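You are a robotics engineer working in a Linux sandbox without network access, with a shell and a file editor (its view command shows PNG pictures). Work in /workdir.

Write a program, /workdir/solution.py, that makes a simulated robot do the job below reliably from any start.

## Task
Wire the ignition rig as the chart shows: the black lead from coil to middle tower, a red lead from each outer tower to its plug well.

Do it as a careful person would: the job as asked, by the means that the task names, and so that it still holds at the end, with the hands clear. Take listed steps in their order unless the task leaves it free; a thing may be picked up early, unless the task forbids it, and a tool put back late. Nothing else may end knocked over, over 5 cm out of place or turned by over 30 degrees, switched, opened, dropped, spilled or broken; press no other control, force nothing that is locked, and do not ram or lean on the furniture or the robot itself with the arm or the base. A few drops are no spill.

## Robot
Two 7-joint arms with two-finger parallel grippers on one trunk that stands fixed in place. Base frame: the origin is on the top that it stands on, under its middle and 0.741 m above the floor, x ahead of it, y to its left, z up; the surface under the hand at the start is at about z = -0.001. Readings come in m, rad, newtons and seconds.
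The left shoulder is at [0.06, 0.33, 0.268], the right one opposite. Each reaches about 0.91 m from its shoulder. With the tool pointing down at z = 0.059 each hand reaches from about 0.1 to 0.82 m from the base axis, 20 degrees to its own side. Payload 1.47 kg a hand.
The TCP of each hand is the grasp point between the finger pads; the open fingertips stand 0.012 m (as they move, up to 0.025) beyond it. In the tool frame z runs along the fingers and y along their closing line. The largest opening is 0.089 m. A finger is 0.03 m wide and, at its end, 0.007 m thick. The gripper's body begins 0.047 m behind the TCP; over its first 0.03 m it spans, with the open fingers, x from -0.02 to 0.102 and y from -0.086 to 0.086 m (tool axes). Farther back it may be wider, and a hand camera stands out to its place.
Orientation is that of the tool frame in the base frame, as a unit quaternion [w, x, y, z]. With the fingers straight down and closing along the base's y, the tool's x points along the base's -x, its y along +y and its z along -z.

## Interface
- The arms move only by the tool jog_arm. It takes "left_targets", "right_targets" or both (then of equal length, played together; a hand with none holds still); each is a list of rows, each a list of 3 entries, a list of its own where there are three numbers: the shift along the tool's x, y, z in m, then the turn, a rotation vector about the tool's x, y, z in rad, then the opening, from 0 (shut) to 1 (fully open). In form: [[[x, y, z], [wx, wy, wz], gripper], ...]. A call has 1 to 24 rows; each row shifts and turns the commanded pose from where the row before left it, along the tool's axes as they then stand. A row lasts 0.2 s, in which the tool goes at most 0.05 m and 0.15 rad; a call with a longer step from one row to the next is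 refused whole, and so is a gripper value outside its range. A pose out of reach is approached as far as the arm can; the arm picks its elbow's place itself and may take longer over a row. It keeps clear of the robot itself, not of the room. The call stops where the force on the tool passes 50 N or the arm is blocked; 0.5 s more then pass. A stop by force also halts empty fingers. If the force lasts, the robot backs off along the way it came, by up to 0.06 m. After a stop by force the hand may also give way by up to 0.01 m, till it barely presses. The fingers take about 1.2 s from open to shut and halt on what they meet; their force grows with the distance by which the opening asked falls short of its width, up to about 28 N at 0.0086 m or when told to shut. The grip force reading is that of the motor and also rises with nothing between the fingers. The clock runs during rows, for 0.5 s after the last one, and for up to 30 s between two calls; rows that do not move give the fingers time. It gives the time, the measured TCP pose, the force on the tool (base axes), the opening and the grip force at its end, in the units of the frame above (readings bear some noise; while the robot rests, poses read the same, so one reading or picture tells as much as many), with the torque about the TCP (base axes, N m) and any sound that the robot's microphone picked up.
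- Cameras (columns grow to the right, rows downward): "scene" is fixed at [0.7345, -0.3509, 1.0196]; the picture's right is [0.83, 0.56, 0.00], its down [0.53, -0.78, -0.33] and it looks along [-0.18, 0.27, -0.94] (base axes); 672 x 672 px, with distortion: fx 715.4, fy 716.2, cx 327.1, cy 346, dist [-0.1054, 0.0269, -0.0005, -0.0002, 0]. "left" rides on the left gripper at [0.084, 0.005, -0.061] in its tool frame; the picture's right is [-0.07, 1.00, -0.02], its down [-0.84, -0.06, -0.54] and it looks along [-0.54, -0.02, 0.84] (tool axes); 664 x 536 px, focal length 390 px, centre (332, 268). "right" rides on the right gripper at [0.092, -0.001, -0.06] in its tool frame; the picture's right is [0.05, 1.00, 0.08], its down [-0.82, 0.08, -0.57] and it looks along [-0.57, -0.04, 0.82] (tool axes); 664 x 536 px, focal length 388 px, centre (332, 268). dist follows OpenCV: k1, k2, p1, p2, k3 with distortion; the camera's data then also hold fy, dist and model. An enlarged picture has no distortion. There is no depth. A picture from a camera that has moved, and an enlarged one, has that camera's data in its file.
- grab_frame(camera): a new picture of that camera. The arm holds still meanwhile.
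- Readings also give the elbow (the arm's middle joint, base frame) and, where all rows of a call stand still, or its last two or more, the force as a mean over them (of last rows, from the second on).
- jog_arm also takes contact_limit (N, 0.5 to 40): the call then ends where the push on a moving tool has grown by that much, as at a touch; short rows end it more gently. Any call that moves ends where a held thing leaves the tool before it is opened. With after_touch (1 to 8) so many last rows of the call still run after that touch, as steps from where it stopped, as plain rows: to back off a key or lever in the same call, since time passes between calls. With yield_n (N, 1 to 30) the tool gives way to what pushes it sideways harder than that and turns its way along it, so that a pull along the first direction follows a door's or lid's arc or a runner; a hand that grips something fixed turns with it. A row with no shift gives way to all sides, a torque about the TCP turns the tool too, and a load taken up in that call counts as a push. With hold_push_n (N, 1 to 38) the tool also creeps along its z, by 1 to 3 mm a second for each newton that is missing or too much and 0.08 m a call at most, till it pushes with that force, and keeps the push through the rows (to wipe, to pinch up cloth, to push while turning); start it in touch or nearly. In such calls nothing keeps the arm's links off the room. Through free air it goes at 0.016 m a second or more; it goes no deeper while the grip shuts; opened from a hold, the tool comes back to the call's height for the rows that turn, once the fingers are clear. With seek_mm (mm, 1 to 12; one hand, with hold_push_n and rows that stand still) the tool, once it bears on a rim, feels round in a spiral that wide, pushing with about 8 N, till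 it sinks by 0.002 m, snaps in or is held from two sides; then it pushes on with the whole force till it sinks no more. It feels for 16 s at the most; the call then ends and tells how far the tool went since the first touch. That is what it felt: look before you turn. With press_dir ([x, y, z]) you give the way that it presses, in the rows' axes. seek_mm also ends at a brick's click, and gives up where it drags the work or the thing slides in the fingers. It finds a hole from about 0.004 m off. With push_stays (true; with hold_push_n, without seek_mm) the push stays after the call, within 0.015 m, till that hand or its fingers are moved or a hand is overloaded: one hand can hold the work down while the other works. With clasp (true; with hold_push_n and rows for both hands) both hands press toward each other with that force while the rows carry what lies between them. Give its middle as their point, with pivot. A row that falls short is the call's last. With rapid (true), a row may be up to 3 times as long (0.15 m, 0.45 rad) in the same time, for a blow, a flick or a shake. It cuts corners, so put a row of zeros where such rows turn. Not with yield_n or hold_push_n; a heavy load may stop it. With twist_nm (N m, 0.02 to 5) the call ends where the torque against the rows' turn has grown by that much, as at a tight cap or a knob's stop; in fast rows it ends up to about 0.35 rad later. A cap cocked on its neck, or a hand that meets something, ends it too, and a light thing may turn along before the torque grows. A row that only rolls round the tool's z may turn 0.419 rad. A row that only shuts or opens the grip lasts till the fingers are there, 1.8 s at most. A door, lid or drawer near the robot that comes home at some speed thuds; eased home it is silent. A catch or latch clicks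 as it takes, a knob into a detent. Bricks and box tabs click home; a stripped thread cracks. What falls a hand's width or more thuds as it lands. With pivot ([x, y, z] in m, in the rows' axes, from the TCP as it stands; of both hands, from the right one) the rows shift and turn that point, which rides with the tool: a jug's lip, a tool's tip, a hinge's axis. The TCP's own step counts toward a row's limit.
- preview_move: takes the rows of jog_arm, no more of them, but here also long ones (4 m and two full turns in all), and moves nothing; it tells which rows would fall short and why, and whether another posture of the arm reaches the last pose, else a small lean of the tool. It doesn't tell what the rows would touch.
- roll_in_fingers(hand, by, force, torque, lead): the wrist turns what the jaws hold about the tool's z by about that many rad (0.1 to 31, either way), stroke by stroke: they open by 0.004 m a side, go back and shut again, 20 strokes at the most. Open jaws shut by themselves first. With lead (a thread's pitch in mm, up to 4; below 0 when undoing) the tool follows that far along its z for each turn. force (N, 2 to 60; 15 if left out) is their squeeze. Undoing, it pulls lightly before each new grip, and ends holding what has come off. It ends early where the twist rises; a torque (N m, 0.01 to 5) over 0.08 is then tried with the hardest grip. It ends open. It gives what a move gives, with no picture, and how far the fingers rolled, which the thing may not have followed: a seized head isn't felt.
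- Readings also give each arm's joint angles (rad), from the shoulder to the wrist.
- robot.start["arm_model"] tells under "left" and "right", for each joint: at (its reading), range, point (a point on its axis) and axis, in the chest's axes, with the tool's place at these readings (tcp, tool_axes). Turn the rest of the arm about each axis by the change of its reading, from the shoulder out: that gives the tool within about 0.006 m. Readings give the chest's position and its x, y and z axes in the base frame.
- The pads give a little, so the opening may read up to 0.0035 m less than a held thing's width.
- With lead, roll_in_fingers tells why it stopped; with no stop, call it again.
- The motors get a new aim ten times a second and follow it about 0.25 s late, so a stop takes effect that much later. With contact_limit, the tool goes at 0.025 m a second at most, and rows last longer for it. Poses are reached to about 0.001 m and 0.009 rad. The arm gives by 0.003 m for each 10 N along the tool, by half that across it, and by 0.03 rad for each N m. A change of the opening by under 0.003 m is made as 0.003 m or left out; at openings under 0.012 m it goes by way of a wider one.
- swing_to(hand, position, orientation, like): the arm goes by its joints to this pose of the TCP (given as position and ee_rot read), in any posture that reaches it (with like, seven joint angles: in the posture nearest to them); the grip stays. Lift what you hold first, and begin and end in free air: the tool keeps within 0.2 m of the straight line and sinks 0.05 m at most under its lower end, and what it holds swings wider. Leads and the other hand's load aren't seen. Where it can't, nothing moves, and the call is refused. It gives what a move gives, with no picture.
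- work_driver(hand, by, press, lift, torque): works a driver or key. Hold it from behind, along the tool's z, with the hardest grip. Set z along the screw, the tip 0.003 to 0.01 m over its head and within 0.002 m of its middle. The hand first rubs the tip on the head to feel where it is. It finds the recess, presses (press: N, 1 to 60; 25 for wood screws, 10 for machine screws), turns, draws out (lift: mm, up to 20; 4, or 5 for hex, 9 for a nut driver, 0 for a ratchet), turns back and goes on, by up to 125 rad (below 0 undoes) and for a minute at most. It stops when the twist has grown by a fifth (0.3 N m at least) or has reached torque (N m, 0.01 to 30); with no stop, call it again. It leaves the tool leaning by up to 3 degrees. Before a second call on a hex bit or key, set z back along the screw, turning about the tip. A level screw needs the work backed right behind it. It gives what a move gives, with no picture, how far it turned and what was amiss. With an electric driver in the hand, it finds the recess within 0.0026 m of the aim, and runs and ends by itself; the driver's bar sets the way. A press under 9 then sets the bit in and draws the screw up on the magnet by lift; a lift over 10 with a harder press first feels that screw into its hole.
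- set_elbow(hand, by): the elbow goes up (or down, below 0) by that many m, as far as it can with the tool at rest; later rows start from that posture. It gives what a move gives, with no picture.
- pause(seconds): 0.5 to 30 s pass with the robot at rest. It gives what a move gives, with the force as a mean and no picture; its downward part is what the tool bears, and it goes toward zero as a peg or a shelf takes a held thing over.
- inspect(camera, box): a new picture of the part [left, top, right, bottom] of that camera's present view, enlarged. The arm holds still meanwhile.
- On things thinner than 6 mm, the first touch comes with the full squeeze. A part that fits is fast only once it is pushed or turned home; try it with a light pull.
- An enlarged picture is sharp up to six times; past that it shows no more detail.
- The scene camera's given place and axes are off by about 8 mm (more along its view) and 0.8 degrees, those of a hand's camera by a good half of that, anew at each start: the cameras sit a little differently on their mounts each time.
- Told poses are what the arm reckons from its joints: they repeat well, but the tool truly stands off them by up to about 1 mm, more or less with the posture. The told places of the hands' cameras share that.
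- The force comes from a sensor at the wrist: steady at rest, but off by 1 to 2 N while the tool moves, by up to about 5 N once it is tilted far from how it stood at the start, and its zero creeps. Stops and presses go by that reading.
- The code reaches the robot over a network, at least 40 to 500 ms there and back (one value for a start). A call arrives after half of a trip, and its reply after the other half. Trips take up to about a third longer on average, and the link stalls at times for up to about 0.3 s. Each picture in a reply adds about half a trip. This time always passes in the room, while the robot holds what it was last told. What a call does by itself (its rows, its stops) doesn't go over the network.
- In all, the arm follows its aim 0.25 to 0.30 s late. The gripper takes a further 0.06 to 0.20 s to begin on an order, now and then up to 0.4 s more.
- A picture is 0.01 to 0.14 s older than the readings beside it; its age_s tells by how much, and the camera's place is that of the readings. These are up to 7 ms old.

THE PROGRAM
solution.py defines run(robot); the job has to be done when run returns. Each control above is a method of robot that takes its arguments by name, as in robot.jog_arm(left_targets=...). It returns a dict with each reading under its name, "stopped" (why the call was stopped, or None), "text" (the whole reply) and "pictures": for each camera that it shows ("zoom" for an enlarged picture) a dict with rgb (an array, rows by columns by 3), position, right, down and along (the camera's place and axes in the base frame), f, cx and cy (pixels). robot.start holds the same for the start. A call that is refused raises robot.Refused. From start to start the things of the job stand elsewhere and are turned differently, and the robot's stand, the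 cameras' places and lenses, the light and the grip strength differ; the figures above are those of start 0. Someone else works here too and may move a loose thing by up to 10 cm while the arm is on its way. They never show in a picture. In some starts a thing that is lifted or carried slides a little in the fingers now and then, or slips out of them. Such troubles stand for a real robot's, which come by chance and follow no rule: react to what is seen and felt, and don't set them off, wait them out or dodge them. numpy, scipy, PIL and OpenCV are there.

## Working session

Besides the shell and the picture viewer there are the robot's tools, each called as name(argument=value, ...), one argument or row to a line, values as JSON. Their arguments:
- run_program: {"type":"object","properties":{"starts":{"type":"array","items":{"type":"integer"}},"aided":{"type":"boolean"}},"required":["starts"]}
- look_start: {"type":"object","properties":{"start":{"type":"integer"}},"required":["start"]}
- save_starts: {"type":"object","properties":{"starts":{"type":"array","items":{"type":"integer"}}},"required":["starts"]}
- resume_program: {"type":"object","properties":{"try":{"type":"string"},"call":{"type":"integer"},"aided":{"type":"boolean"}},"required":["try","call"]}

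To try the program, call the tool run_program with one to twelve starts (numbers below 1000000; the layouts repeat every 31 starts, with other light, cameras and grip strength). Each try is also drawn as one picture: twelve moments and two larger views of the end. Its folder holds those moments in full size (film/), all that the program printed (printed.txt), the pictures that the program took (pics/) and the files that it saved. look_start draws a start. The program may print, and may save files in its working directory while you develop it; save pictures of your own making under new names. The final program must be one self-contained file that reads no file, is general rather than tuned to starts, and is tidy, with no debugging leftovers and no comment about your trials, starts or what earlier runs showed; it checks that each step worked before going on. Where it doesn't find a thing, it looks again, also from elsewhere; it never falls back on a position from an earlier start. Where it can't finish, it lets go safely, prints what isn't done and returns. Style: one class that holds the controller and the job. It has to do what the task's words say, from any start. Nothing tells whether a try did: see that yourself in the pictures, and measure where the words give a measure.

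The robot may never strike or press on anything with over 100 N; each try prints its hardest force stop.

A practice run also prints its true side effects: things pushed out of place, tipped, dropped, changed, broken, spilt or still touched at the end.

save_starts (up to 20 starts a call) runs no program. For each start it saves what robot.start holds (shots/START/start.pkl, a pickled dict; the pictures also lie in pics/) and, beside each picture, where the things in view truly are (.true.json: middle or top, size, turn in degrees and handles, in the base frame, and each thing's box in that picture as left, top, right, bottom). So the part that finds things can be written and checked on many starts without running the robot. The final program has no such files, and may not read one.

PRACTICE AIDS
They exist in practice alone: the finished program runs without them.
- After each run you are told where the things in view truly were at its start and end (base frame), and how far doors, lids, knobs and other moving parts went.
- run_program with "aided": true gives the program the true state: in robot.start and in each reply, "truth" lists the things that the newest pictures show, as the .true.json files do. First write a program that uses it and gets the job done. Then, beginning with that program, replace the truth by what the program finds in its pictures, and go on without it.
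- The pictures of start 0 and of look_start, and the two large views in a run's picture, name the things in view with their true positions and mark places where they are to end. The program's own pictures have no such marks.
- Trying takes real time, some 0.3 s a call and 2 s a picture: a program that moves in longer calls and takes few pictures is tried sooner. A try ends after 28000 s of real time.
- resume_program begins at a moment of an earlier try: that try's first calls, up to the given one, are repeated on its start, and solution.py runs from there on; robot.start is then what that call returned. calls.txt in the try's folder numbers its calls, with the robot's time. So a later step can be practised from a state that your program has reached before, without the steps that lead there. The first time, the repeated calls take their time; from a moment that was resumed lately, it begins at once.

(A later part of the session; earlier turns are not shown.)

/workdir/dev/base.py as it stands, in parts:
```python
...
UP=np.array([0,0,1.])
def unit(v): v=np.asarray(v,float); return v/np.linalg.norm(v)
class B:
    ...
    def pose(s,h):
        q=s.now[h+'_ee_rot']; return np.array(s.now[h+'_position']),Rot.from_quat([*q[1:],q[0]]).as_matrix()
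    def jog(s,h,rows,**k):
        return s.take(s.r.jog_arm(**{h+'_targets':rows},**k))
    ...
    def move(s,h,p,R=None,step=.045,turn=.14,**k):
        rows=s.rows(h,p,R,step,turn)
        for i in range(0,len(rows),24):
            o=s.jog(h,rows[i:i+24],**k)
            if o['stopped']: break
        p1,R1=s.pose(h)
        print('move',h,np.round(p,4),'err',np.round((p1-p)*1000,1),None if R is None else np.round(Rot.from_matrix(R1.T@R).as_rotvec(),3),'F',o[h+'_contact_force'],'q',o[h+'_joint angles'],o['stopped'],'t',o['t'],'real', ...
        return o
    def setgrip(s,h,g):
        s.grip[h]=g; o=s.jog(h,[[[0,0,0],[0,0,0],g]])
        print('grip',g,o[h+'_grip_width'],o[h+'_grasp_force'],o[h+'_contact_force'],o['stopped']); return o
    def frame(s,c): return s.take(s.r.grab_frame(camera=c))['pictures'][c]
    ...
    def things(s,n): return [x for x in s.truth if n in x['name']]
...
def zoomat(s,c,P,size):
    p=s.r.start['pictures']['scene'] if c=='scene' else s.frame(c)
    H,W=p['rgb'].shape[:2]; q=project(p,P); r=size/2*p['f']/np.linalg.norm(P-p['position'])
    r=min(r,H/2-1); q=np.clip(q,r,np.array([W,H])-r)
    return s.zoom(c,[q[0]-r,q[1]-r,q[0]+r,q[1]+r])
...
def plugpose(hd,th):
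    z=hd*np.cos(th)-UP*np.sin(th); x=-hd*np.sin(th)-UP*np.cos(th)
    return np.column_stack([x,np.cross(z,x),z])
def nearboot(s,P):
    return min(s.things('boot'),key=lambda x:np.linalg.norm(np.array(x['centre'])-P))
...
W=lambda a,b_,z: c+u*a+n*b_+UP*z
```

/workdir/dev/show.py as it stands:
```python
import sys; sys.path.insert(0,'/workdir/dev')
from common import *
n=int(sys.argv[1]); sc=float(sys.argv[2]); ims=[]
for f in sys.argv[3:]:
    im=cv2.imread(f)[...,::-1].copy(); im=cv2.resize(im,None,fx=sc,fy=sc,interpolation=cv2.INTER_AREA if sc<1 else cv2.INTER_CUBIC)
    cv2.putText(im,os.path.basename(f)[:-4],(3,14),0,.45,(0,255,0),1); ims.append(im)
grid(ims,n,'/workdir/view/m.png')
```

run_program(
  starts=[1],
  aided=true,
)

```text
start 1: the program ran to its end; ended at 42 s after 26 calls; force stops 0; side effects: ig red2 lead b is still touched; ig red2 lead is still touched; picture: runs/006_start1/film.png
truly, at the start (base frame, m): coil lead middle [0.531, -0.166, 0.005]; black lead boot middle [0.371, -0.178, 0.009], turned 97.0 degrees; black lead boot middle [0.69, -0.153, 0.009], turned -89.0 degrees; red plug lead middle [0.444, -0.145, 0.005]; red lead boot middle [0.205, -0.165, 0.009], turned -92.0 degrees; red lead boot middle [0.683, -0.126, 0.009], turned -97.0 degrees; red plug lead middle [0.611, -0.105, 0.005]; red lead boot middle [0.372, -0.124, 0.009], turned -105.0 degrees; red lead boot middle [0.851, -0.085, 0.009], turned 112.0 degrees; red plug lead middle [0.44, -0.092, 0.005]; red lead boot middle [0.2, -0.111, 0.009], turned -92.0 degrees; red lead boot middle [0.679, -0.072, 0.009], turned -97.0 degrees; red plug lead middle [0.607, -0.051, 0.005]; red lead boot middle [0.368, -0.07, 0.009], turned -105.0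 degrees; red lead boot middle [0.846, -0.032, 0.009], turned 112.0 degrees; ignition rig middle [0.539, -0.261, 0.057], turned 5.0 degrees
truly, at the end (base frame, m): coil lead middle [0.531, -0.166, 0.005]; black lead boot middle [0.371, -0.178, 0.009], turned 96.0 degrees; black lead boot middle [0.69, -0.152, 0.009], turned -87.0 degrees; red plug lead middle [0.444, -0.146, 0.005]; red lead boot middle [0.205, -0.165, 0.009], turned -96.0 degrees; red lead boot middle [0.683, -0.126, 0.009], turned -115.0 degrees; red plug lead middle [0.636, -0.309, 0.18]; red lead boot middle [0.538, -0.207, 0.065], turned -104.0 degrees; red lead boot middle [0.657, -0.256, 0.17], turned -113.0 degrees; red plug lead middle [0.44, -0.091, 0.005]; red lead boot middle [0.2, -0.111, 0.009], turned -97.0 degrees; red lead boot middle [0.679, -0.072, 0.009], turned -102.0 degrees; red plug lead middle [0.607, -0.051, 0.005]; red lead boot middle [0.368, -0.07, 0.009], turned -97.0 degrees; red lead boot middle [0.846, -0.032, 0.009], turned 115.0 degrees; ignition rig middle [0.539, -0.261, 0.057], turned 5.0 degrees
 0.001 -0.005] F [-1.0, 1.0, 1.0] q [0.414, 1.299, -0.302, 0.979, -0.038, 0.044, 0.426] None t 16.4 real 19
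grip 0.32 0.0288 0.1 [-1.3, 1.0, 1.5] None
move right [ 0.8787 -0.118   0.013 ] err [-0.4  0.1 14.8] [-0.003  0.003  0.   ] F [-1.5, 1.0, 1.4] q [0.405, 1.332, -0.293, 0.949, -0.04, 0.035, 0.419] stopped in row 15 (right hand): the force on the tool changed by as much as was asked; the commanded pose now lies on the row's line, as far along as the tool got t 21.7 real 25
move right [ 0.8787 -0.118   0.061 ] err [-2.4 -0.7 -4.2] [0.004 0.006 0.004] F [-1.9, 0.6, -1.0] q [0.417, 1.243, -0.293, 1.028, -0.047, 0.052, 0.407] None t 22.6 real 27
move right [ 0.84   -0.0866  0.0601] err [2.3 0.2 4.3] [ 0.001 -0.005 -0.002] F [-1.3, 0.7, 1.2] q [0.562, 1.143, -0.393, 1.241, -0.019, -0.035, 0.49] None t 23.9 real 29
move right [ 0.84   -0.0866  0.0301] err [ 0.1  0.1 -0.3] [ 0.001 -0.005 -0.002] F [-1.9, 1.2, 1.1] q [0.565, 1.223, -0.408, 1.204, -0.003, -0.07, 0.511] None t 26.2 real 31
grip 0 0.0168 27.9 [-2.0, 1.1, 1.3] None
{'name': 'red lead boot', 'centre': [0.851, -0.085, 0.009], 'size': [0.017, 0.017, 0.056], 'yaw': 90.0, 'tilt': 90, 'foot_top_z': [0.001, 0.018]}
move right [ 0.8201 -0.0882  0.1301] err [-0.3 -0.   0.3] [-0.     0.003 -0.001] F [-1.8, 1.2, 1.2] q [0.614, 0.927, -0.405, 1.436, -0.035, -0.007, 0.459] None t 30.7 real 45
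{'name': 'red lead boot', 'centre': [0.83, -0.087, 0.11], 'size': [0.017, 0.017, 0.056], 'yaw': 39.0, 'tilt': 90, 'foot_top_z': [0.101, 0.119]}
move right [ 0.7304 -0.1449  0.221 ] err [ 0.  -0.6 -0.2] [-0.     0.001 -0.001] F [-0.8, 1.0, 1.0] q [0.764, 0.466, -0.543, 1.955, -0.099, -0.07, 0.4] None t 33.6 real 56
{'name': 'red lead boot', 'centre': [0.741, -0.145, 0.2], 'size': [0.017, 0.017, 0.056], 'yaw': 43.0, 'tilt': 90, 'foot_top_z': [0.192, 0.209]}
move right [ 0.6937 -0.188   0.221 ] err [ 0.3 -0.9  0.5] [ 0.    -0.003  0.005] F [-1.8, 1.2, 1.3] q [0.691, 0.33, -0.604, 2.087, -0.777, -0.136, -0.37] None t 36.7 real 70
{'name': 'red lead boot', 'centre': [0.71, -0.196, 0.206], 'size': [0.017, 0.017, 0.056], 'yaw': 121.0, 'tilt': 69, 'foot_top_z': [0.185, 0.227]}
[-0.19005772 -0.95298678  2.17236972]
move right [ 0.6496 -0.2758  0.181 ] err [-0.9  1.4 -1. ] [ 0.    -0.001  0.001] F [-4.0, 2.7, 0.7] q [0.178, 1.03, -0.841, 1.086, -1.733, -1.485, -1.887] None t 41.7 real 94
{'name': 'red lead boot', 'centre': [0.657, -0.256, 0.17], 'size': [0.017, 0.017, 0.056], 'yaw': -113.0, 'tilt': 1, 'foot_top_z': [0.142, 0.198]}
```

```bash
cd /workdir; head -6 runs/006_start1/printed.txt | cut -c1-300; python3 dev/show.py 4 .7 $(ls runs/006_start1/pics/*zoom.png) $(ls runs/006_start1/pics/*right.png | tail -3)
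```

```text
move left [0.3  0.3  0.35] err [0.3 0.2 1. ] None F [0.0, 0.0, -0.3] q [0.386, -0.815, -0.154, 2.34, -0.113, 1.611, -2.868] None t 3.0 real 3
swing [ 0.681 -0.149  0.251] [ 1.1   0.31 -0.85  2.14 -0.14 -0.06  0.44] -> [1.108, 0.316, -0.862, 2.136, -0.147, -0.054, 0.45] [-0.2  0.6 -0.3] None 7.4 real 7
grip 0.19 0.0168 0.0 [-1.6, 1.2, 0.9] None
move right [ 0.8787 -0.118   0.041 ] err [0.9 1.5 2.1] [-0.004 -0.002 -0.   ] F [-1.5, 0.8, 2.0] q [0.405, 1.299, -0.286, 0.967, -0.045, 0.045, 0.412] None t 11.6 real 12
move right [ 0.8787 -0.118   0.013 ] err [ 0.4  0.2 15.1] [-0.004 -0.002 -0.   ] F [-1.7, 1.3, 1.8] q [0.403, 1.335, -0.293, 0.942, -0.042, 0.035, 0.419] stopped in row 15 (right hand): the force on the tool changed by as much as was asked; the commanded pose now lies on the row's line, as far along
move right [ 0.8787 -0.118   0.041 ] err [-0.3 -0.5 -0.7] [ 0.004  0.001 -0.005] F [-1.0, 1.0, 1.0] q [0.414, 1.299, -0.302, 0.979, -0.038, 0.044, 0.426] None t 16.4 real 19
```

View /workdir/view/m.png

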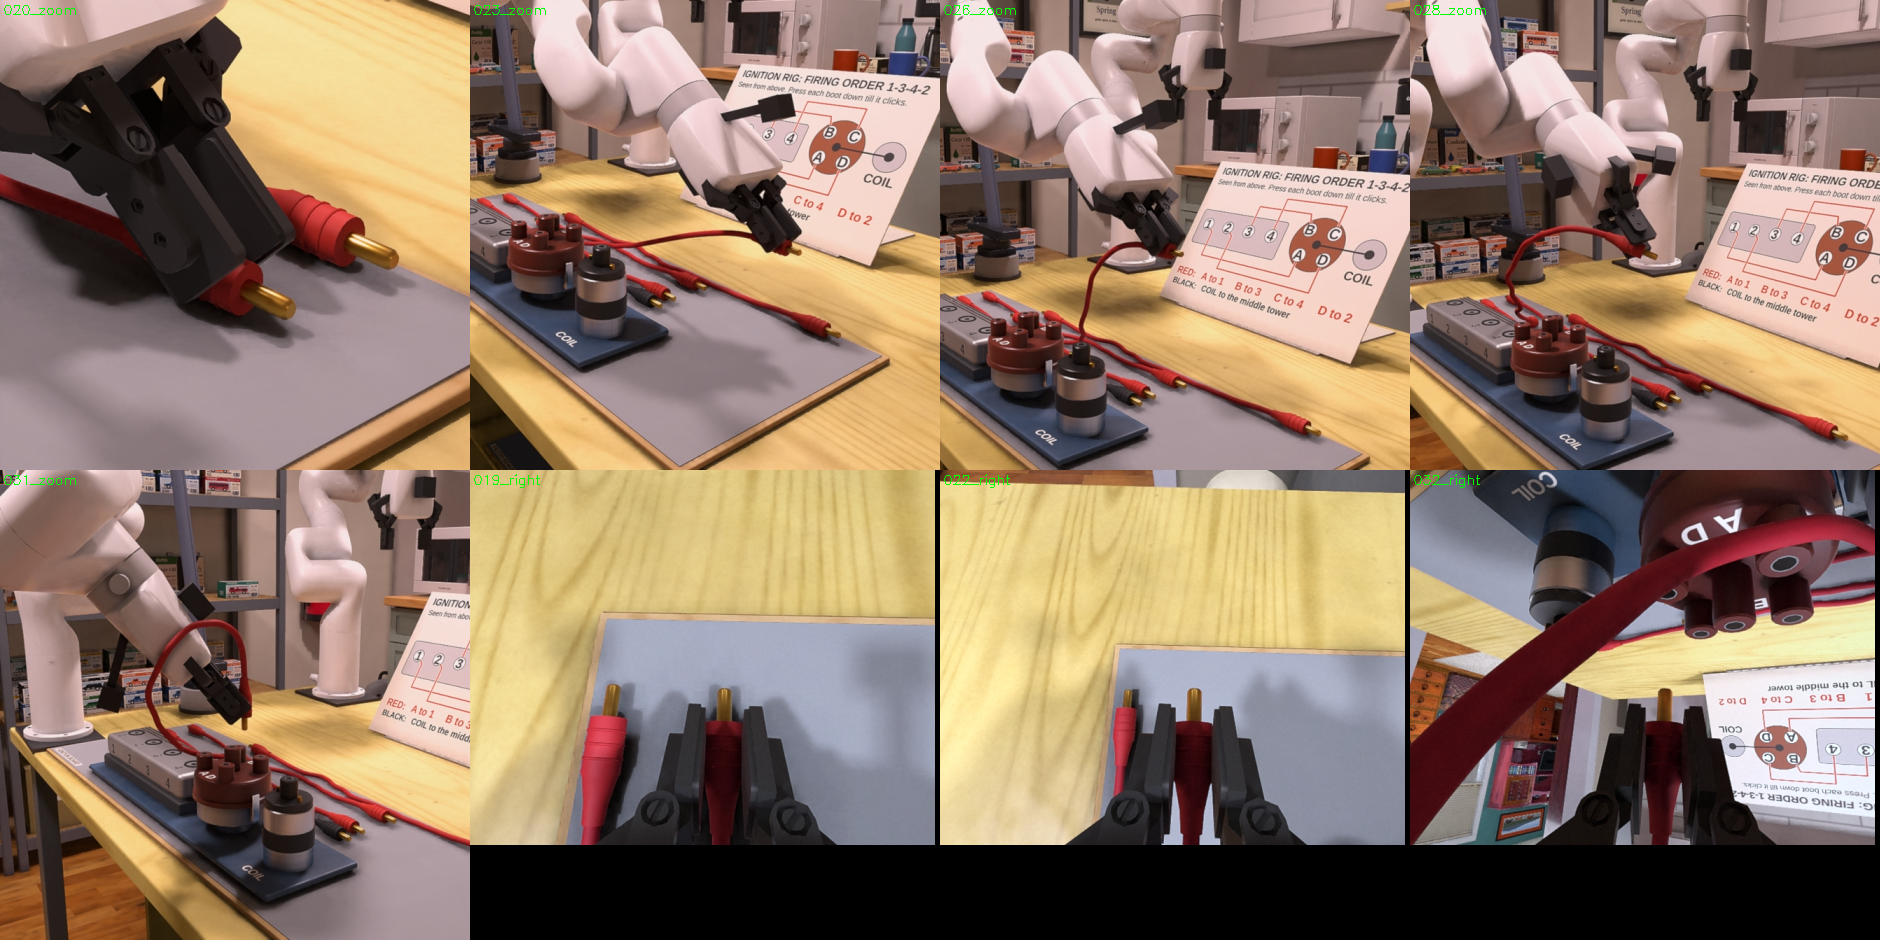

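```bash
cd /workdir; cat runs/006_start1/calls.txt | tr '\n' ';'; cat dev/base.py > solution.py; cat >> solution.py <<'EOF'
def run(robot):
    b=B(robot); h='right'; th=np.radians(50)
    print([k for k in robot.start], list(robot.start['pictures']))
    R2=plugpose(unit(n*2+u),th)
    b.move(h,W(.16,.04,.2),R2,step=.02)
    b.move(h,W(.10,-.04,.165),R2,step=.02)
    robot.start['pictures']['scene']=b.frame('scene')
    b.frame(h); bt=b.nearboot(b.pose(h)[0]); print(bt)
    p,R=b.pose(h); print('in hand',R.T@(np.array(bt['centre'])-p))
    T=p+W(.109,-.024,.102+.028+.006)-np.array(bt['centre'])
    b.move(h,T,R2,step=.005); b.zoomat(h,W(.109,-.024,.125),.07); b.zoomat('scene',W(.109,-.024,.11),.15)
    for i in range(12):
        o=b.move(h,T-UP*(.004+.002*i),R2,step=.001,contact_limit=25)
        print([(k,v) for k,v in o.items() if not k.startswith(('left','right','chest','text','truth'))],o['right_moment'])
        if o['right_contact_force'][2]>35: break
    b.zoomat(h,W(.109,-.024,.125),.07); b.zoomat('scene',W(.109,-.024,.11),.15);print(b.nearboot(b.pose(h)[0]))
    b.zoomat('scene',W(.0,.05,.11),.5)
EOF
```

```text
1 3.0 s jog_arm;2 7.4 s swing_to;3 9.5 s jog_arm;4 11.6 s jog_arm;5 15.3 s jog_arm;6 16.4 s jog_arm;7 18.1 s jog_arm;8 21.7 s jog_arm;9 22.6 s jog_arm;10 23.9 s jog_arm;11 24.1 s grab_frame;12 26.2 s jog_arm;13 26.4 s grab_frame;14 28.1 s jog_arm;15 28.3 s grab_frame;16 28.6 s inspect;17 30.7 s jog_arm;18 30.9 s grab_frame;19 31.2 s inspect;20 33.6 s jog_arm;21 33.8 s inspect;22 36.7 s jog_arm;23 36.9 s inspect;24 41.7 s jog_arm;25 41.9 s inspect;26 42.2 s grab_frame;
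```

resume_program(
  try="006_start1",
  call=18,
  aided=true,
)

```text
start 1: the program ran to its end; ended at 59 s after 24 calls; force stops 0; side effects: ig red2 lead b is still touched; picture: runs/007_start1/film.png
truly, at the start (base frame, m): coil lead middle [0.531, -0.166, 0.005]; black lead boot middle [0.371, -0.178, 0.009], turned 97.0 degrees; black lead boot middle [0.69, -0.153, 0.009], turned -89.0 degrees; red plug lead middle [0.444, -0.145, 0.005]; red lead boot middle [0.205, -0.165, 0.009], turned -92.0 degrees; red lead boot middle [0.683, -0.126, 0.009], turned -97.0 degrees; red plug lead middle [0.611, -0.105, 0.005]; red lead boot middle [0.372, -0.124, 0.009], turned -105.0 degrees; red lead boot middle [0.851, -0.085, 0.009], turned 112.0 degrees; red plug lead middle [0.44, -0.092, 0.005]; red lead boot middle [0.2, -0.111, 0.009], turned -92.0 degrees; red lead boot middle [0.679, -0.072, 0.009], turned -97.0 degrees; red plug lead middle [0.607, -0.051, 0.005]; red lead boot middle [0.368, -0.07, 0.009], turned -105.0 degrees; red lead boot middle [0.846, -0.032, 0.009], turned 112.0 degrees; ignition rig middle [0.539, -0.261, 0.057], turned 5.0 degrees
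truly, at the end (base frame, m): coil lead middle [0.531, -0.166, 0.005]; black lead boot middle [0.372, -0.178, 0.009], turned 97.0 degrees; black lead boot middle [0.691, -0.153, 0.009], turned -88.0 degrees; red plug lead middle [0.444, -0.145, 0.005]; red lead boot middle [0.205, -0.165, 0.009], turned -91.0 degrees; red lead boot middle [0.683, -0.126, 0.009], turned -107.0 degrees; red plug lead middle [0.543, -0.184, 0.176]; red lead boot middle [0.414, -0.12, 0.027], turned 40.0 degrees; red lead boot middle [0.65, -0.276, 0.115], turned -111.0 degrees; red plug lead middle [0.44, -0.092, 0.005]; red lead boot middle [0.679, -0.072, 0.009], turned -109.0 degrees; red plug lead middle [0.607, -0.051, 0.005]; red lead boot middle [0.368, -0.07, 0.009], turned -95.0 degrees; red lead boot middle [0.846, -0.032, 0.009], turned -104.0 degrees; ignition rig middle [0.539, -0.261, 0.057], turned 5.0 degrees; ignition board middle [0.533, -0.189, -0.003], turned 5.0 degrees
0.056, 0.408, -0.227, 1.895, 1.019, 0.953, 1.143] None t 44.2 real 43
[('stopped', None), ('t', 44.2), ('pictures', {})] [-0.35, -0.32, -0.34]
move right [ 0.6422 -0.2949  0.1376] err [-0.3 -0.3  1.9] [0.003 0.006 0.001] F [-7.8, 2.0, 4.8] q [0.054, 0.415, -0.227, 1.887, 1.016, 0.962, 1.143] None t 45.5 real 46
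[('stopped', None), ('t', 45.5), ('pictures', {})] [-0.2, -0.25, -0.26]
move right [ 0.6422 -0.2949  0.1356] err [-0.4 -0.4  3.6] [0.004 0.002 0.008] F [-12.8, 1.0, 11.5] q [0.054, 0.417, -0.227, 1.885, 1.011, 0.962, 1.141] None t 47.0 real 50
[('stopped', None), ('t', 47.0), ('pictures', {})] [-0.08, -0.14, -0.16]
move right [ 0.6422 -0.2949  0.1336] err [-0.6 -0.1 -2.1] [-0.002 -0.004 -0.004] F [-10.4, 1.3, 6.9] q [0.058, 0.424, -0.223, 1.894, 1.021, 0.941, 1.138] None t 48.9 real 55
[('stopped', None), ('t', 48.9), ('pictures', {})] [-0.22, -0.17, -0.23]
move right [ 0.6422 -0.2949  0.1316] err [-0.6  0.  -0.3] [-0.001 -0.006 -0.005] F [-11.5, 0.4, 7.0] q [0.058, 0.424, -0.225, 1.894, 1.019, 0.941, 1.141] None t 49.8 real 57
[('stopped', None), ('t', 49.8), ('pictures', {})] [-0.22, -0.14, -0.21]
move right [ 0.6422 -0.2949  0.1296] err [-0.4  0.   0.9] [0.003 0.003 0.001] F [-14.1, 0.3, 9.2] q [0.052, 0.431, -0.222, 1.89, 1.028, 0.949, 1.127] None t 50.9 real 61
[('stopped', None), ('t', 50.9), ('pictures', {})] [-0.14, -0.08, -0.16]
move right [ 0.6422 -0.2949  0.1276] err [0.  0.  2.3] [0.005 0.001 0.005] F [-16.1, 0.6, 13.1] q [0.052, 0.433, -0.222, 1.887, 1.026, 0.949, 1.126] None t 52.2 real 65
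[('stopped', None), ('t', 52.2), ('pictures', {})] [-0.05, -0.05, -0.1]
move right [ 0.6422 -0.2949  0.1256] err [0.2 0.  3.3] [0.003 0.008 0.002] F [-20.1, 0.6, 18.9] q [0.049, 0.435, -0.218, 1.89, 1.033, 0.948, 1.121] None t 53.9 real 71
[('stopped', None), ('t', 53.9), ('pictures', {})] [0.05, -0.08, -0.07]
move right [ 0.6422 -0.2949  0.1236] err [0.2 0.1 1.4] [-0.003  0.007  0.001] F [-20.9, 1.6, 21.6] q [0.049, 0.438, -0.216, 1.895, 1.044, 0.937, 1.108] None t 55.8 real 77
[('stopped', None), ('t', 55.8), ('heard', 'snap'), ('pictures', {})] [0.18, -0.17, -0.05]
move right [ 0.6422 -0.2949  0.1216] err [0.3 0.  3.3] [-0.007  0.006  0.003] F [-23.9, 1.6, 27.4] q [0.047, 0.438, -0.215, 1.895, 1.045, 0.935, 1.105] None t 57.3 real 81
[('stopped', None), ('t', 57.3), ('pictures', {})] [0.34, -0.16, 0.04]
{'name': 'red lead boot', 'centre': [0.65, -0.276, 0.115], 'size': [0.017, 0.017, 0.056], 'yaw': -111.0, 'tilt': 1, 'foot_top_z': [0.087, 0.143]}
```

```bash
cd /workdir; head -13 runs/007_start1/printed.txt | cut -c1-420; python3 dev/show.py 3 .9 $(ls runs/007_start1/pics/*zoom.png | tail -5) $(ls runs/007_start1/pics/*right.png | tail -2 | head -1)
```

```text
['stopped', 'text', 't', 'left_position', 'left_ee_rot', 'left_contact_force', 'left_moment', 'left_grip_width', 'left_grasp_force', 'left_joint angles', 'left_elbow', 'right_position', 'right_ee_rot', 'right_contact_force', 'right_moment', 'right_grip_width', 'right_grasp_force', 'right_joint angles', 'right_elbow', 'chest position', 'chest axes', 'taken', 'truth', 'pictures', 'arm_model'] ['right']
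move right [ 0.6953 -0.208   0.201 ] err [ 1.  -0.5 -0.4] [0.003 0.003 0.002] F [-3.2, 1.5, 0.2] q [0.176, 0.468, -0.201, 1.653, 0.944, 0.967, 1.419] None t 35.2 real 15
move right [ 0.6419 -0.2925  0.166 ] err [-0.3  0.4  0.6] [0.002 0.    0.001] F [-3.4, 1.7, 0.5] q [0.07, 0.367, -0.241, 1.878, 0.972, 0.988, 1.204] None t 37.1 real 22
{'name': 'red lead boot', 'centre': [0.649, -0.273, 0.156], 'size': [0.017, 0.017, 0.056], 'yaw': -111.0, 'tilt': 0, 'foot_top_z': [0.128, 0.184]}
in hand [-0.00886963  0.00023053  0.02128865]
move right [ 0.6422 -0.2949  0.1476] err [ 0.2 -0.1 -0.1] [0.002 0.    0.001] F [-3.4, 1.7, 0.3] q [0.059, 0.401, -0.232, 1.883, 0.998, 0.969, 1.166] None t 39.2 real 29
move right [ 0.6422 -0.2949  0.1436] err [0.  0.2 0. ] [-0.004 -0.002 -0.006] F [-3.9, 1.7, 0.2] q [0.061, 0.405, -0.23, 1.888, 1.007, 0.956, 1.162] None t 41.6 real 37
[('stopped', None), ('t', 41.6), ('pictures', {})] [-0.28, -0.46, -0.4]
move right [ 0.6422 -0.2949  0.1416] err [ 0.3  0.2 -0.2] [ 0.002 -0.003  0.003] F [-3.6, 1.4, 0.8] q [0.059, 0.412, -0.229, 1.885, 1.007, 0.96, 1.154] None t 43.0 real 40
[('stopped', None), ('t', 43.0), ('pictures', {})] [-0.28, -0.4, -0.36]
move right [ 0.6422 -0.2949  0.1396] err [-1.  -0.2  0.1] [-0.002  0.005 -0.002] F [-3.0, 2.2, 0.5] q [0.056, 0.408, -0.227, 1.895, 1.019, 0.953, 1.143] None t 44.2 real 43
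[('stopped', None), ('t', 44.2), ('pictures', {})] [-0.35, -0.32, -0.34]
move right [ 0.6422 -0.2949  0.1376] err [-0.3 -0.3  1.9] [0.003 0.006 0.001] F [-7.8, 2.0, 4.8] q [0.054, 0.415, -0.227, 1.887, 1.016, 0.962, 1.143] None t 45.5 real 46
```

View /workdir/view/m.png

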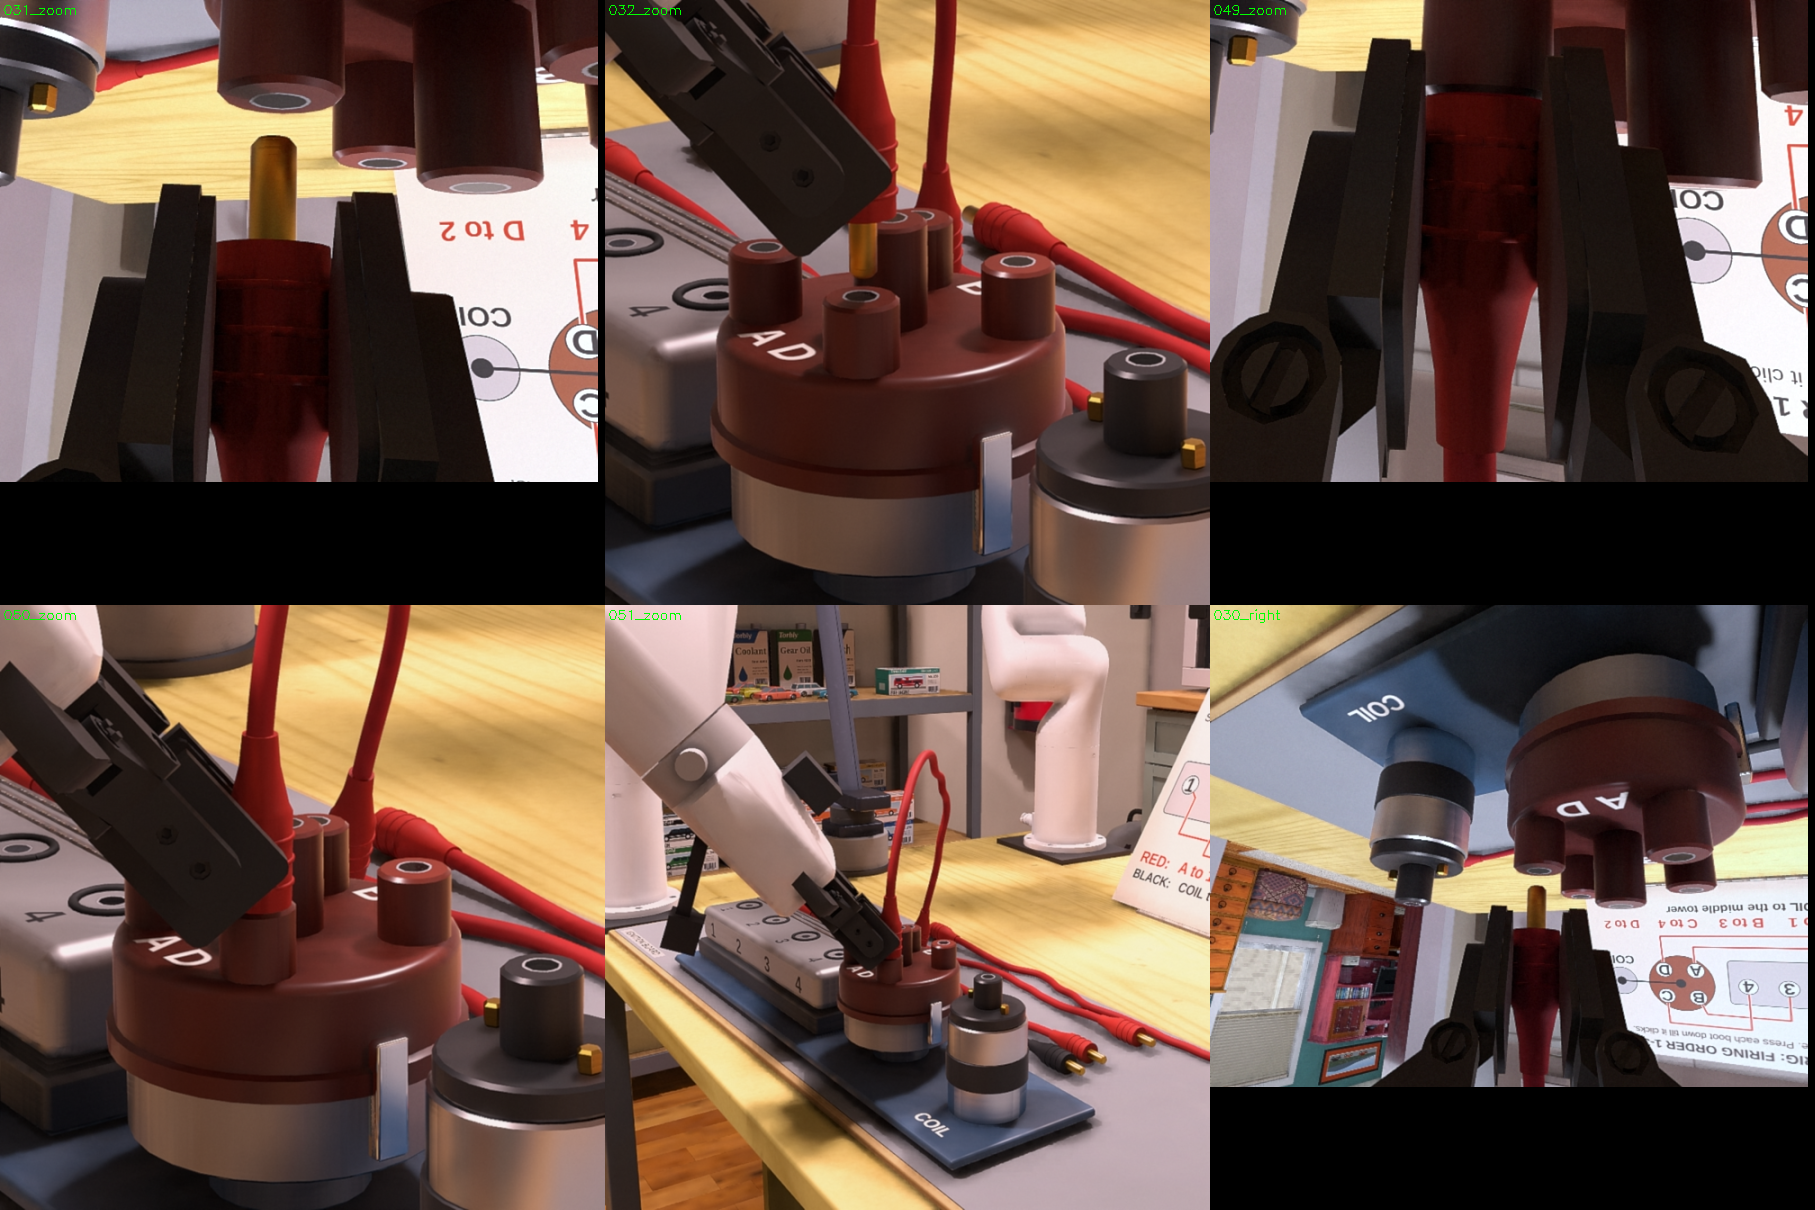

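```bash
cd /workdir; cat runs/007_start1/calls.txt | tr '\n' ';' | cut -c300-900; cat dev/base.py > solution.py; cat >> solution.py <<'EOF'
def run(robot):
    b=B(robot); h='right'; th=np.radians(50)
    robot.start['pictures']['scene']=b.frame('scene')
    hd=unit(n*2+u)
    p,R=b.pose(h)
    tip=W(.109,-.024,.108)
    dR=Rot.from_rotvec(R[:,1]*np.radians(4)).as_matrix()
    p=tip+dR@(p-tip)+hd*.0025-UP*.004; R=dR@R
    b.move(h,p,R,step=.005); print(b.nearboot(p))
    o=b.jog(h,[[[0,0,0],[0,0,0],0]]*24,hold_push_n=36,seek_mm=5,press_dir=(R.T@-UP).tolist())
    print(o['text'],time.time()-b.t0); print(b.pose(h)[0]-p)
    b.zoomat('scene',W(.109,-.024,.11),.15);print(b.nearboot(b.pose(h)[0]))
    p,R=b.pose(h)
    b.move(h,p,R)
    b.move(h,p+UP*.006,R,step=.001,contact_limit=4); print(b.nearboot(b.pose(h)[0]))
    b.setgrip(h,.3)
    b.move(h,p-hd*.03+UP*.01,R,step=.01)
    b.move(h,p-hd*.1+UP*.05,R)
    b.zoomat('scene',W(.0,.05,.11),.5)
    print(b.things('red'))
    b.move(h,W(.15,-.2,.2),plugpose(n,0)); b.setgrip(h,.3);b.zoomat('scene',W(.15,-.32,.2),.4)
    b.move(h,W(.15,-.2,.2),plugpose(n,0)@Rot.from_rotvec([0,0,-1.57]).as_matrix()); b.zoomat('scene',W(.15,-.32,.2),.4)
EOF
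```

```text
_arm;18 30.9 s grab_frame;19 35.2 s jog_arm;20 37.1 s jog_arm;21 37.3 s grab_frame;22 37.6 s grab_frame;23 39.2 s jog_arm;24 39.4 s grab_frame;25 39.7 s inspect;26 40.0 s inspect;27 41.6 s jog_arm;28 43.0 s jog_arm;29 44.2 s jog_arm;30 45.5 s jog_arm;31 47.0 s jog_arm;32 48.9 s jog_arm;33 49.8 s jog_arm;34 50.9 s jog_arm;35 52.2 s jog_arm;36 53.9 s jog_arm;37 55.8 s jog_arm;38 57.3 s jog_arm;39 57.5 s grab_frame;40 57.8 s inspect;41 58.1 s inspect;42 58.4 s inspect;
```

resume_program(
  try="007_start1",
  call=24,
  aided=true,
)

```text
start 1: the program ran to its end; ended at 60 s after 15 calls; force stops 0; side effects: none; picture: runs/008_start1/film.png
truly, at the start (base frame, m): coil lead middle [0.531, -0.166, 0.005]; black lead boot middle [0.371, -0.178, 0.009], turned 97.0 degrees; black lead boot middle [0.69, -0.153, 0.009], turned -89.0 degrees; red plug lead middle [0.444, -0.145, 0.005]; red lead boot middle [0.205, -0.165, 0.009], turned -92.0 degrees; red lead boot middle [0.683, -0.126, 0.009], turned -97.0 degrees; red plug lead middle [0.611, -0.105, 0.005]; red lead boot middle [0.372, -0.124, 0.009], turned -105.0 degrees; red lead boot middle [0.851, -0.085, 0.009], turned 112.0 degrees; red plug lead middle [0.44, -0.092, 0.005]; red lead boot middle [0.2, -0.111, 0.009], turned -92.0 degrees; red lead boot middle [0.679, -0.072, 0.009], turned -97.0 degrees; red plug lead middle [0.607, -0.051, 0.005]; red lead boot middle [0.368, -0.07, 0.009], turned -105.0 degrees; red lead boot middle [0.846, -0.032, 0.009], turned 112.0 degrees; ignition rig middle [0.539, -0.261, 0.057], turned 5.0 degrees
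truly, at the end (base frame, m): coil lead middle [0.531, -0.166, 0.005]; black lead boot middle [0.691, -0.153, 0.009], turned -89.0 degrees; red plug lead middle [0.444, -0.145, 0.005]; red lead boot middle [0.205, -0.165, 0.009], turned -95.0 degrees; red lead boot middle [0.683, -0.126, 0.009], turned -89.0 degrees; red plug lead middle [0.536, -0.189, 0.177]; red lead boot middle [0.411, -0.122, 0.028], turned 27.0 degrees; red lead boot middle [0.649, -0.276, 0.115], turned -97.0 degrees; red plug lead middle [0.44, -0.092, 0.005]; red lead boot middle [0.2, -0.111, 0.009], turned -107.0 degrees; red lead boot middle [0.679, -0.072, 0.009], turned -96.0 degrees; red plug lead middle [0.607, -0.051, 0.005]; red lead boot middle [0.368, -0.07, 0.009], turned -113.0 degrees; red lead boot middle [0.846, -0.032, 0.009], turned -104.0 degrees; ignition rig middle [0.539, -0.261, 0.057], turned 5.0 degrees; ignition board middle [0.533, -0.189, -0.003], turned 5.0 degrees
53.2 real 40
move right [ 0.6044 -0.3881  0.1729] err [ 0.1  0.9 -0.6] [-0.002 -0.002 -0.004] F [-3.4, 2.1, 1.0] q [-0.134, 0.356, -0.281, 1.89, 0.976, 1.192, 1.026] None t 54.3 real 42
[{'name': 'red plug lead', 'centre': [0.444, -0.145, 0.005], 'corners': [[0.653, -0.128, 0.009], [0.235, -0.162, 0.009], [0.235, -0.162, 0.009], [0.653, -0.128, 0.009]], 'top_z': 0.009}, {'name': 'red lead boot', 'centre': [0.205, -0.165, 0.009], 'size': [0.017, 0.017, 0.056], 'yaw': -95.0, 'tilt': 90, 'foot_top_z': [0.001, 0.018]}, {'name': 'red lead boot', 'centre': [0.683, -0.126, 0.009], 'size': [0.017, 0.017, 0.056], 'yaw': -89.0, 'tilt': 90, 'foot_top_z': [0.001, 0.018]}, {'name': 'red plug lead', 'centre': [0.536, -0.189, 0.177], 'corners': [[0.421, -0.125, 0.056], [0.421, -0.125, 0.056], [0.65, -0.276, 0.145],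 [0.65, -0.276, 0.145]], 'top_z': 0.237}, {'name': 'red lead boot', 'centre': [0.411, -0.122, 0.028], 'size': [0.017, 0.017, 0.056], 'yaw': 27.0, 'tilt': 21, 'foot_top_z': [-0.003, 0.058]}, {'name': 'red lead boot', 'centre': [0.649, -0.276, 0.115], 'size': [0.017, 0.017, 0.056], 'yaw': -97.0, 'tilt': 1, 'foot_top_z': [0.087, 0.143]}, {'name': 'red plug lead', 'centre': [0.44, -0.092, 0.005], 'corners': [[0.649, -0.075, 0.009], [0.23, -0.108, 0.009], [0.23, -0.108, 0.009], [0.649, -0.075, 0.009]], 'top_z': 0.009}, {'name': 'red lead boot', 'centre': [0.2, -0.111, 0.009], 'size': [0.017, 0.017, 0.056], 'yaw': -107.0, 'tilt': 90, 'foot_top_z': [0.001, 0.018]}, {'name': 'red lead boot', 'centre': [0.679, -0.072, 0.009], 'size': [0.017, 0.017, 0.056], 'yaw': -96.0, 'tilt': 90, 'foot_top_z': [0.001, 0.018]}, {'name': 'red plug lead', 'centre': [0.607, -0.051, 0.005], 'corners': [[0.816, -0.034, 0.009], [0.398, -0.068, 0.009], [0.398, -0.068, 0.009], [0.816, -0.034, 0.009]], 'top_z': 0.009}, {'name': 'red lead boot', 'centre': [0.368, -0.07, 0.009], 'size': [0.017, 0.017, 0.056], 'yaw': -113.0, 'tilt': 90, 'foot_top_z': [0.001, 0.018]}, {'name': 'red lead boot', 'centre': [0.846, -0.032, 0.009], 'size': [0.017, 0.017, 0.056], 'yaw': -104.0, 'tilt': 90, 'foot_top_z': [0.001, 0.018]}]
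move right [ 0.7045 -0.448   0.201 ] err [-21.9  11.8  -5.9] [-0.093 -0.16  -0.043] F [-5.1, 3.3, 3.8] q [-0.56, 1.374, 0.003, 0.454, 1.239, 2.046, 1.225] None t 56.8 real 45
grip 0.3 0.026 0.0 [-5.0, 3.5, 3.3] None
move right [ 0.7045 -0.448   0.201 ] err [-20.6  11.3  -5.9] [ 0.046 -0.17  -1.339] F [-5.6, 2.9, 3.2] q [-0.59, 1.445, 0.162, 0.356, 1.138, 2.033, 1.012] None t 59.5 real 48
```

```bash
cd /workdir; head -36 runs/008_start1/printed.txt | grep -v "^left\|^chest" | cut -c1-420; python3 dev/show.py 3 .9 $(ls runs/008_start1/pics/*zoom.png | tail -4 | head -3)
```

```text
move right [ 0.6442 -0.2903  0.1443] err [-0.   0.9 -0.1] [-0.008 -0.003 -0.005] F [-2.8, 1.8, 0.0] q [0.108, 0.4, -0.244, 1.878, 0.925, 0.922, 1.246] None t 40.9 real 5
{'name': 'red lead boot', 'centre': [0.652, -0.272, 0.133], 'size': [0.017, 0.017, 0.056], 'yaw': -99.0, 'tilt': 6, 'foot_top_z': [0.104, 0.161]}
t: 47.7
right_position: [0.6418, -0.2954, 0.1229]
right_ee_rot: [0.312, -0.522, 0.763, 0.221]
right_contact_force: [-3.3, 2.0, 1.6]
right_mean force: [-5.14, 0.82, 12.51]
right_moment: [-0.25, -0.35, -0.4]
right_grip_width: 0.0163
right_grasp_force: 28.3
right_joint angles: [-0.01, 0.466, -0.188, 1.88, 1.103, 1.004, 1.038]
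right_elbow: [0.2369, -0.342, 0.5069]
right joints allow a turn about the tool's z of: [1.92, -4.189]
the right tool went since the first touch: [-0.0028, -0.0057, -0.0196]
heard: snap
stopped in row 24 (right hand): it sank and bears again, or is held from two sides; the commanded pose is now the measured one 27.7876193523407
[-0.00244148 -0.00512502 -0.02144447]
{'name': 'red lead boot', 'centre': [0.649, -0.276, 0.115], 'size': [0.017, 0.017, 0.056], 'yaw': -97.0, 'tilt': 0, 'foot_top_z': [0.087, 0.143]}
move right [ 0.6418 -0.2954  0.1229] err [0. 0. 0.] [0.001 0.    0.003] F [-3.3, 2.1, 1.3] q [-0.01, 0.466, -0.188, 1.878, 1.101, 1.004, 1.038] None t 48.9 real 33
move right [ 0.6418 -0.2954  0.1289] err [ 0.  0. -6.] [-0.    -0.003  0.   ] F [-3.7, 2.0, 0.7] q [-0.009, 0.464, -0.188, 1.878, 1.1, 1.002, 1.04] stopped in row 4 (right hand): the force on the tool changed by as much as was asked; the commanded pose now lies on the row's line, as far along as the tool got t 50.4 real 37
{'name': 'red lead boot', 'centre': [0.649, -0.276, 0.115], 'size': [0.017, 0.017, 0.056], 'yaw': -97.0, 'tilt': 1, 'foot_top_z': [0.087, 0.143]}
grip 0.3 0.026 0.1 [-3.5, 2.1, 1.0] None
move right [ 0.6306 -0.3232  0.1329] err [-0.3 -0.8  0.2] [ 0.001 -0.002  0.003] F [-3.4, 2.2, 0.9] q [-0.047, 0.433, -0.215, 1.895, 1.068, 1.052, 1.025] None t 53.2 real 40
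move right [ 0.6044 -0.3881  0.1729] err [ 0.1  0.9 -0.6] [-0.002 -0.002 -0.004] F [-3.4, 2.1, 1.0] q [-0.134, 0.356, -0.281, 1.89, 0.976, 1.192, 1.026] None t 54.3 real 42
[{'name': 'red plug lead', 'centre': [0.444, -0.145, 0.005], 'corners': [[0.653, -0.128, 0.009], [0.235, -0.162, 0.009], [0.235, -0.162, 0.009], [0.653, -0.128, 0.009]], 'top_z': 0.009}, {'name': 'red lead boot', 'centre': [0.205, -0.165, 0.009], 'size': [0.017, 0.017, 0.056], 'yaw': -95.0, 'tilt': 90, 'foot_top_z': [0.001, 0.018]}, {'name': 'red lead boot', 'centre': [0.683, -0.126, 0.009], 'size': [0.017, 0.017, 0.
```

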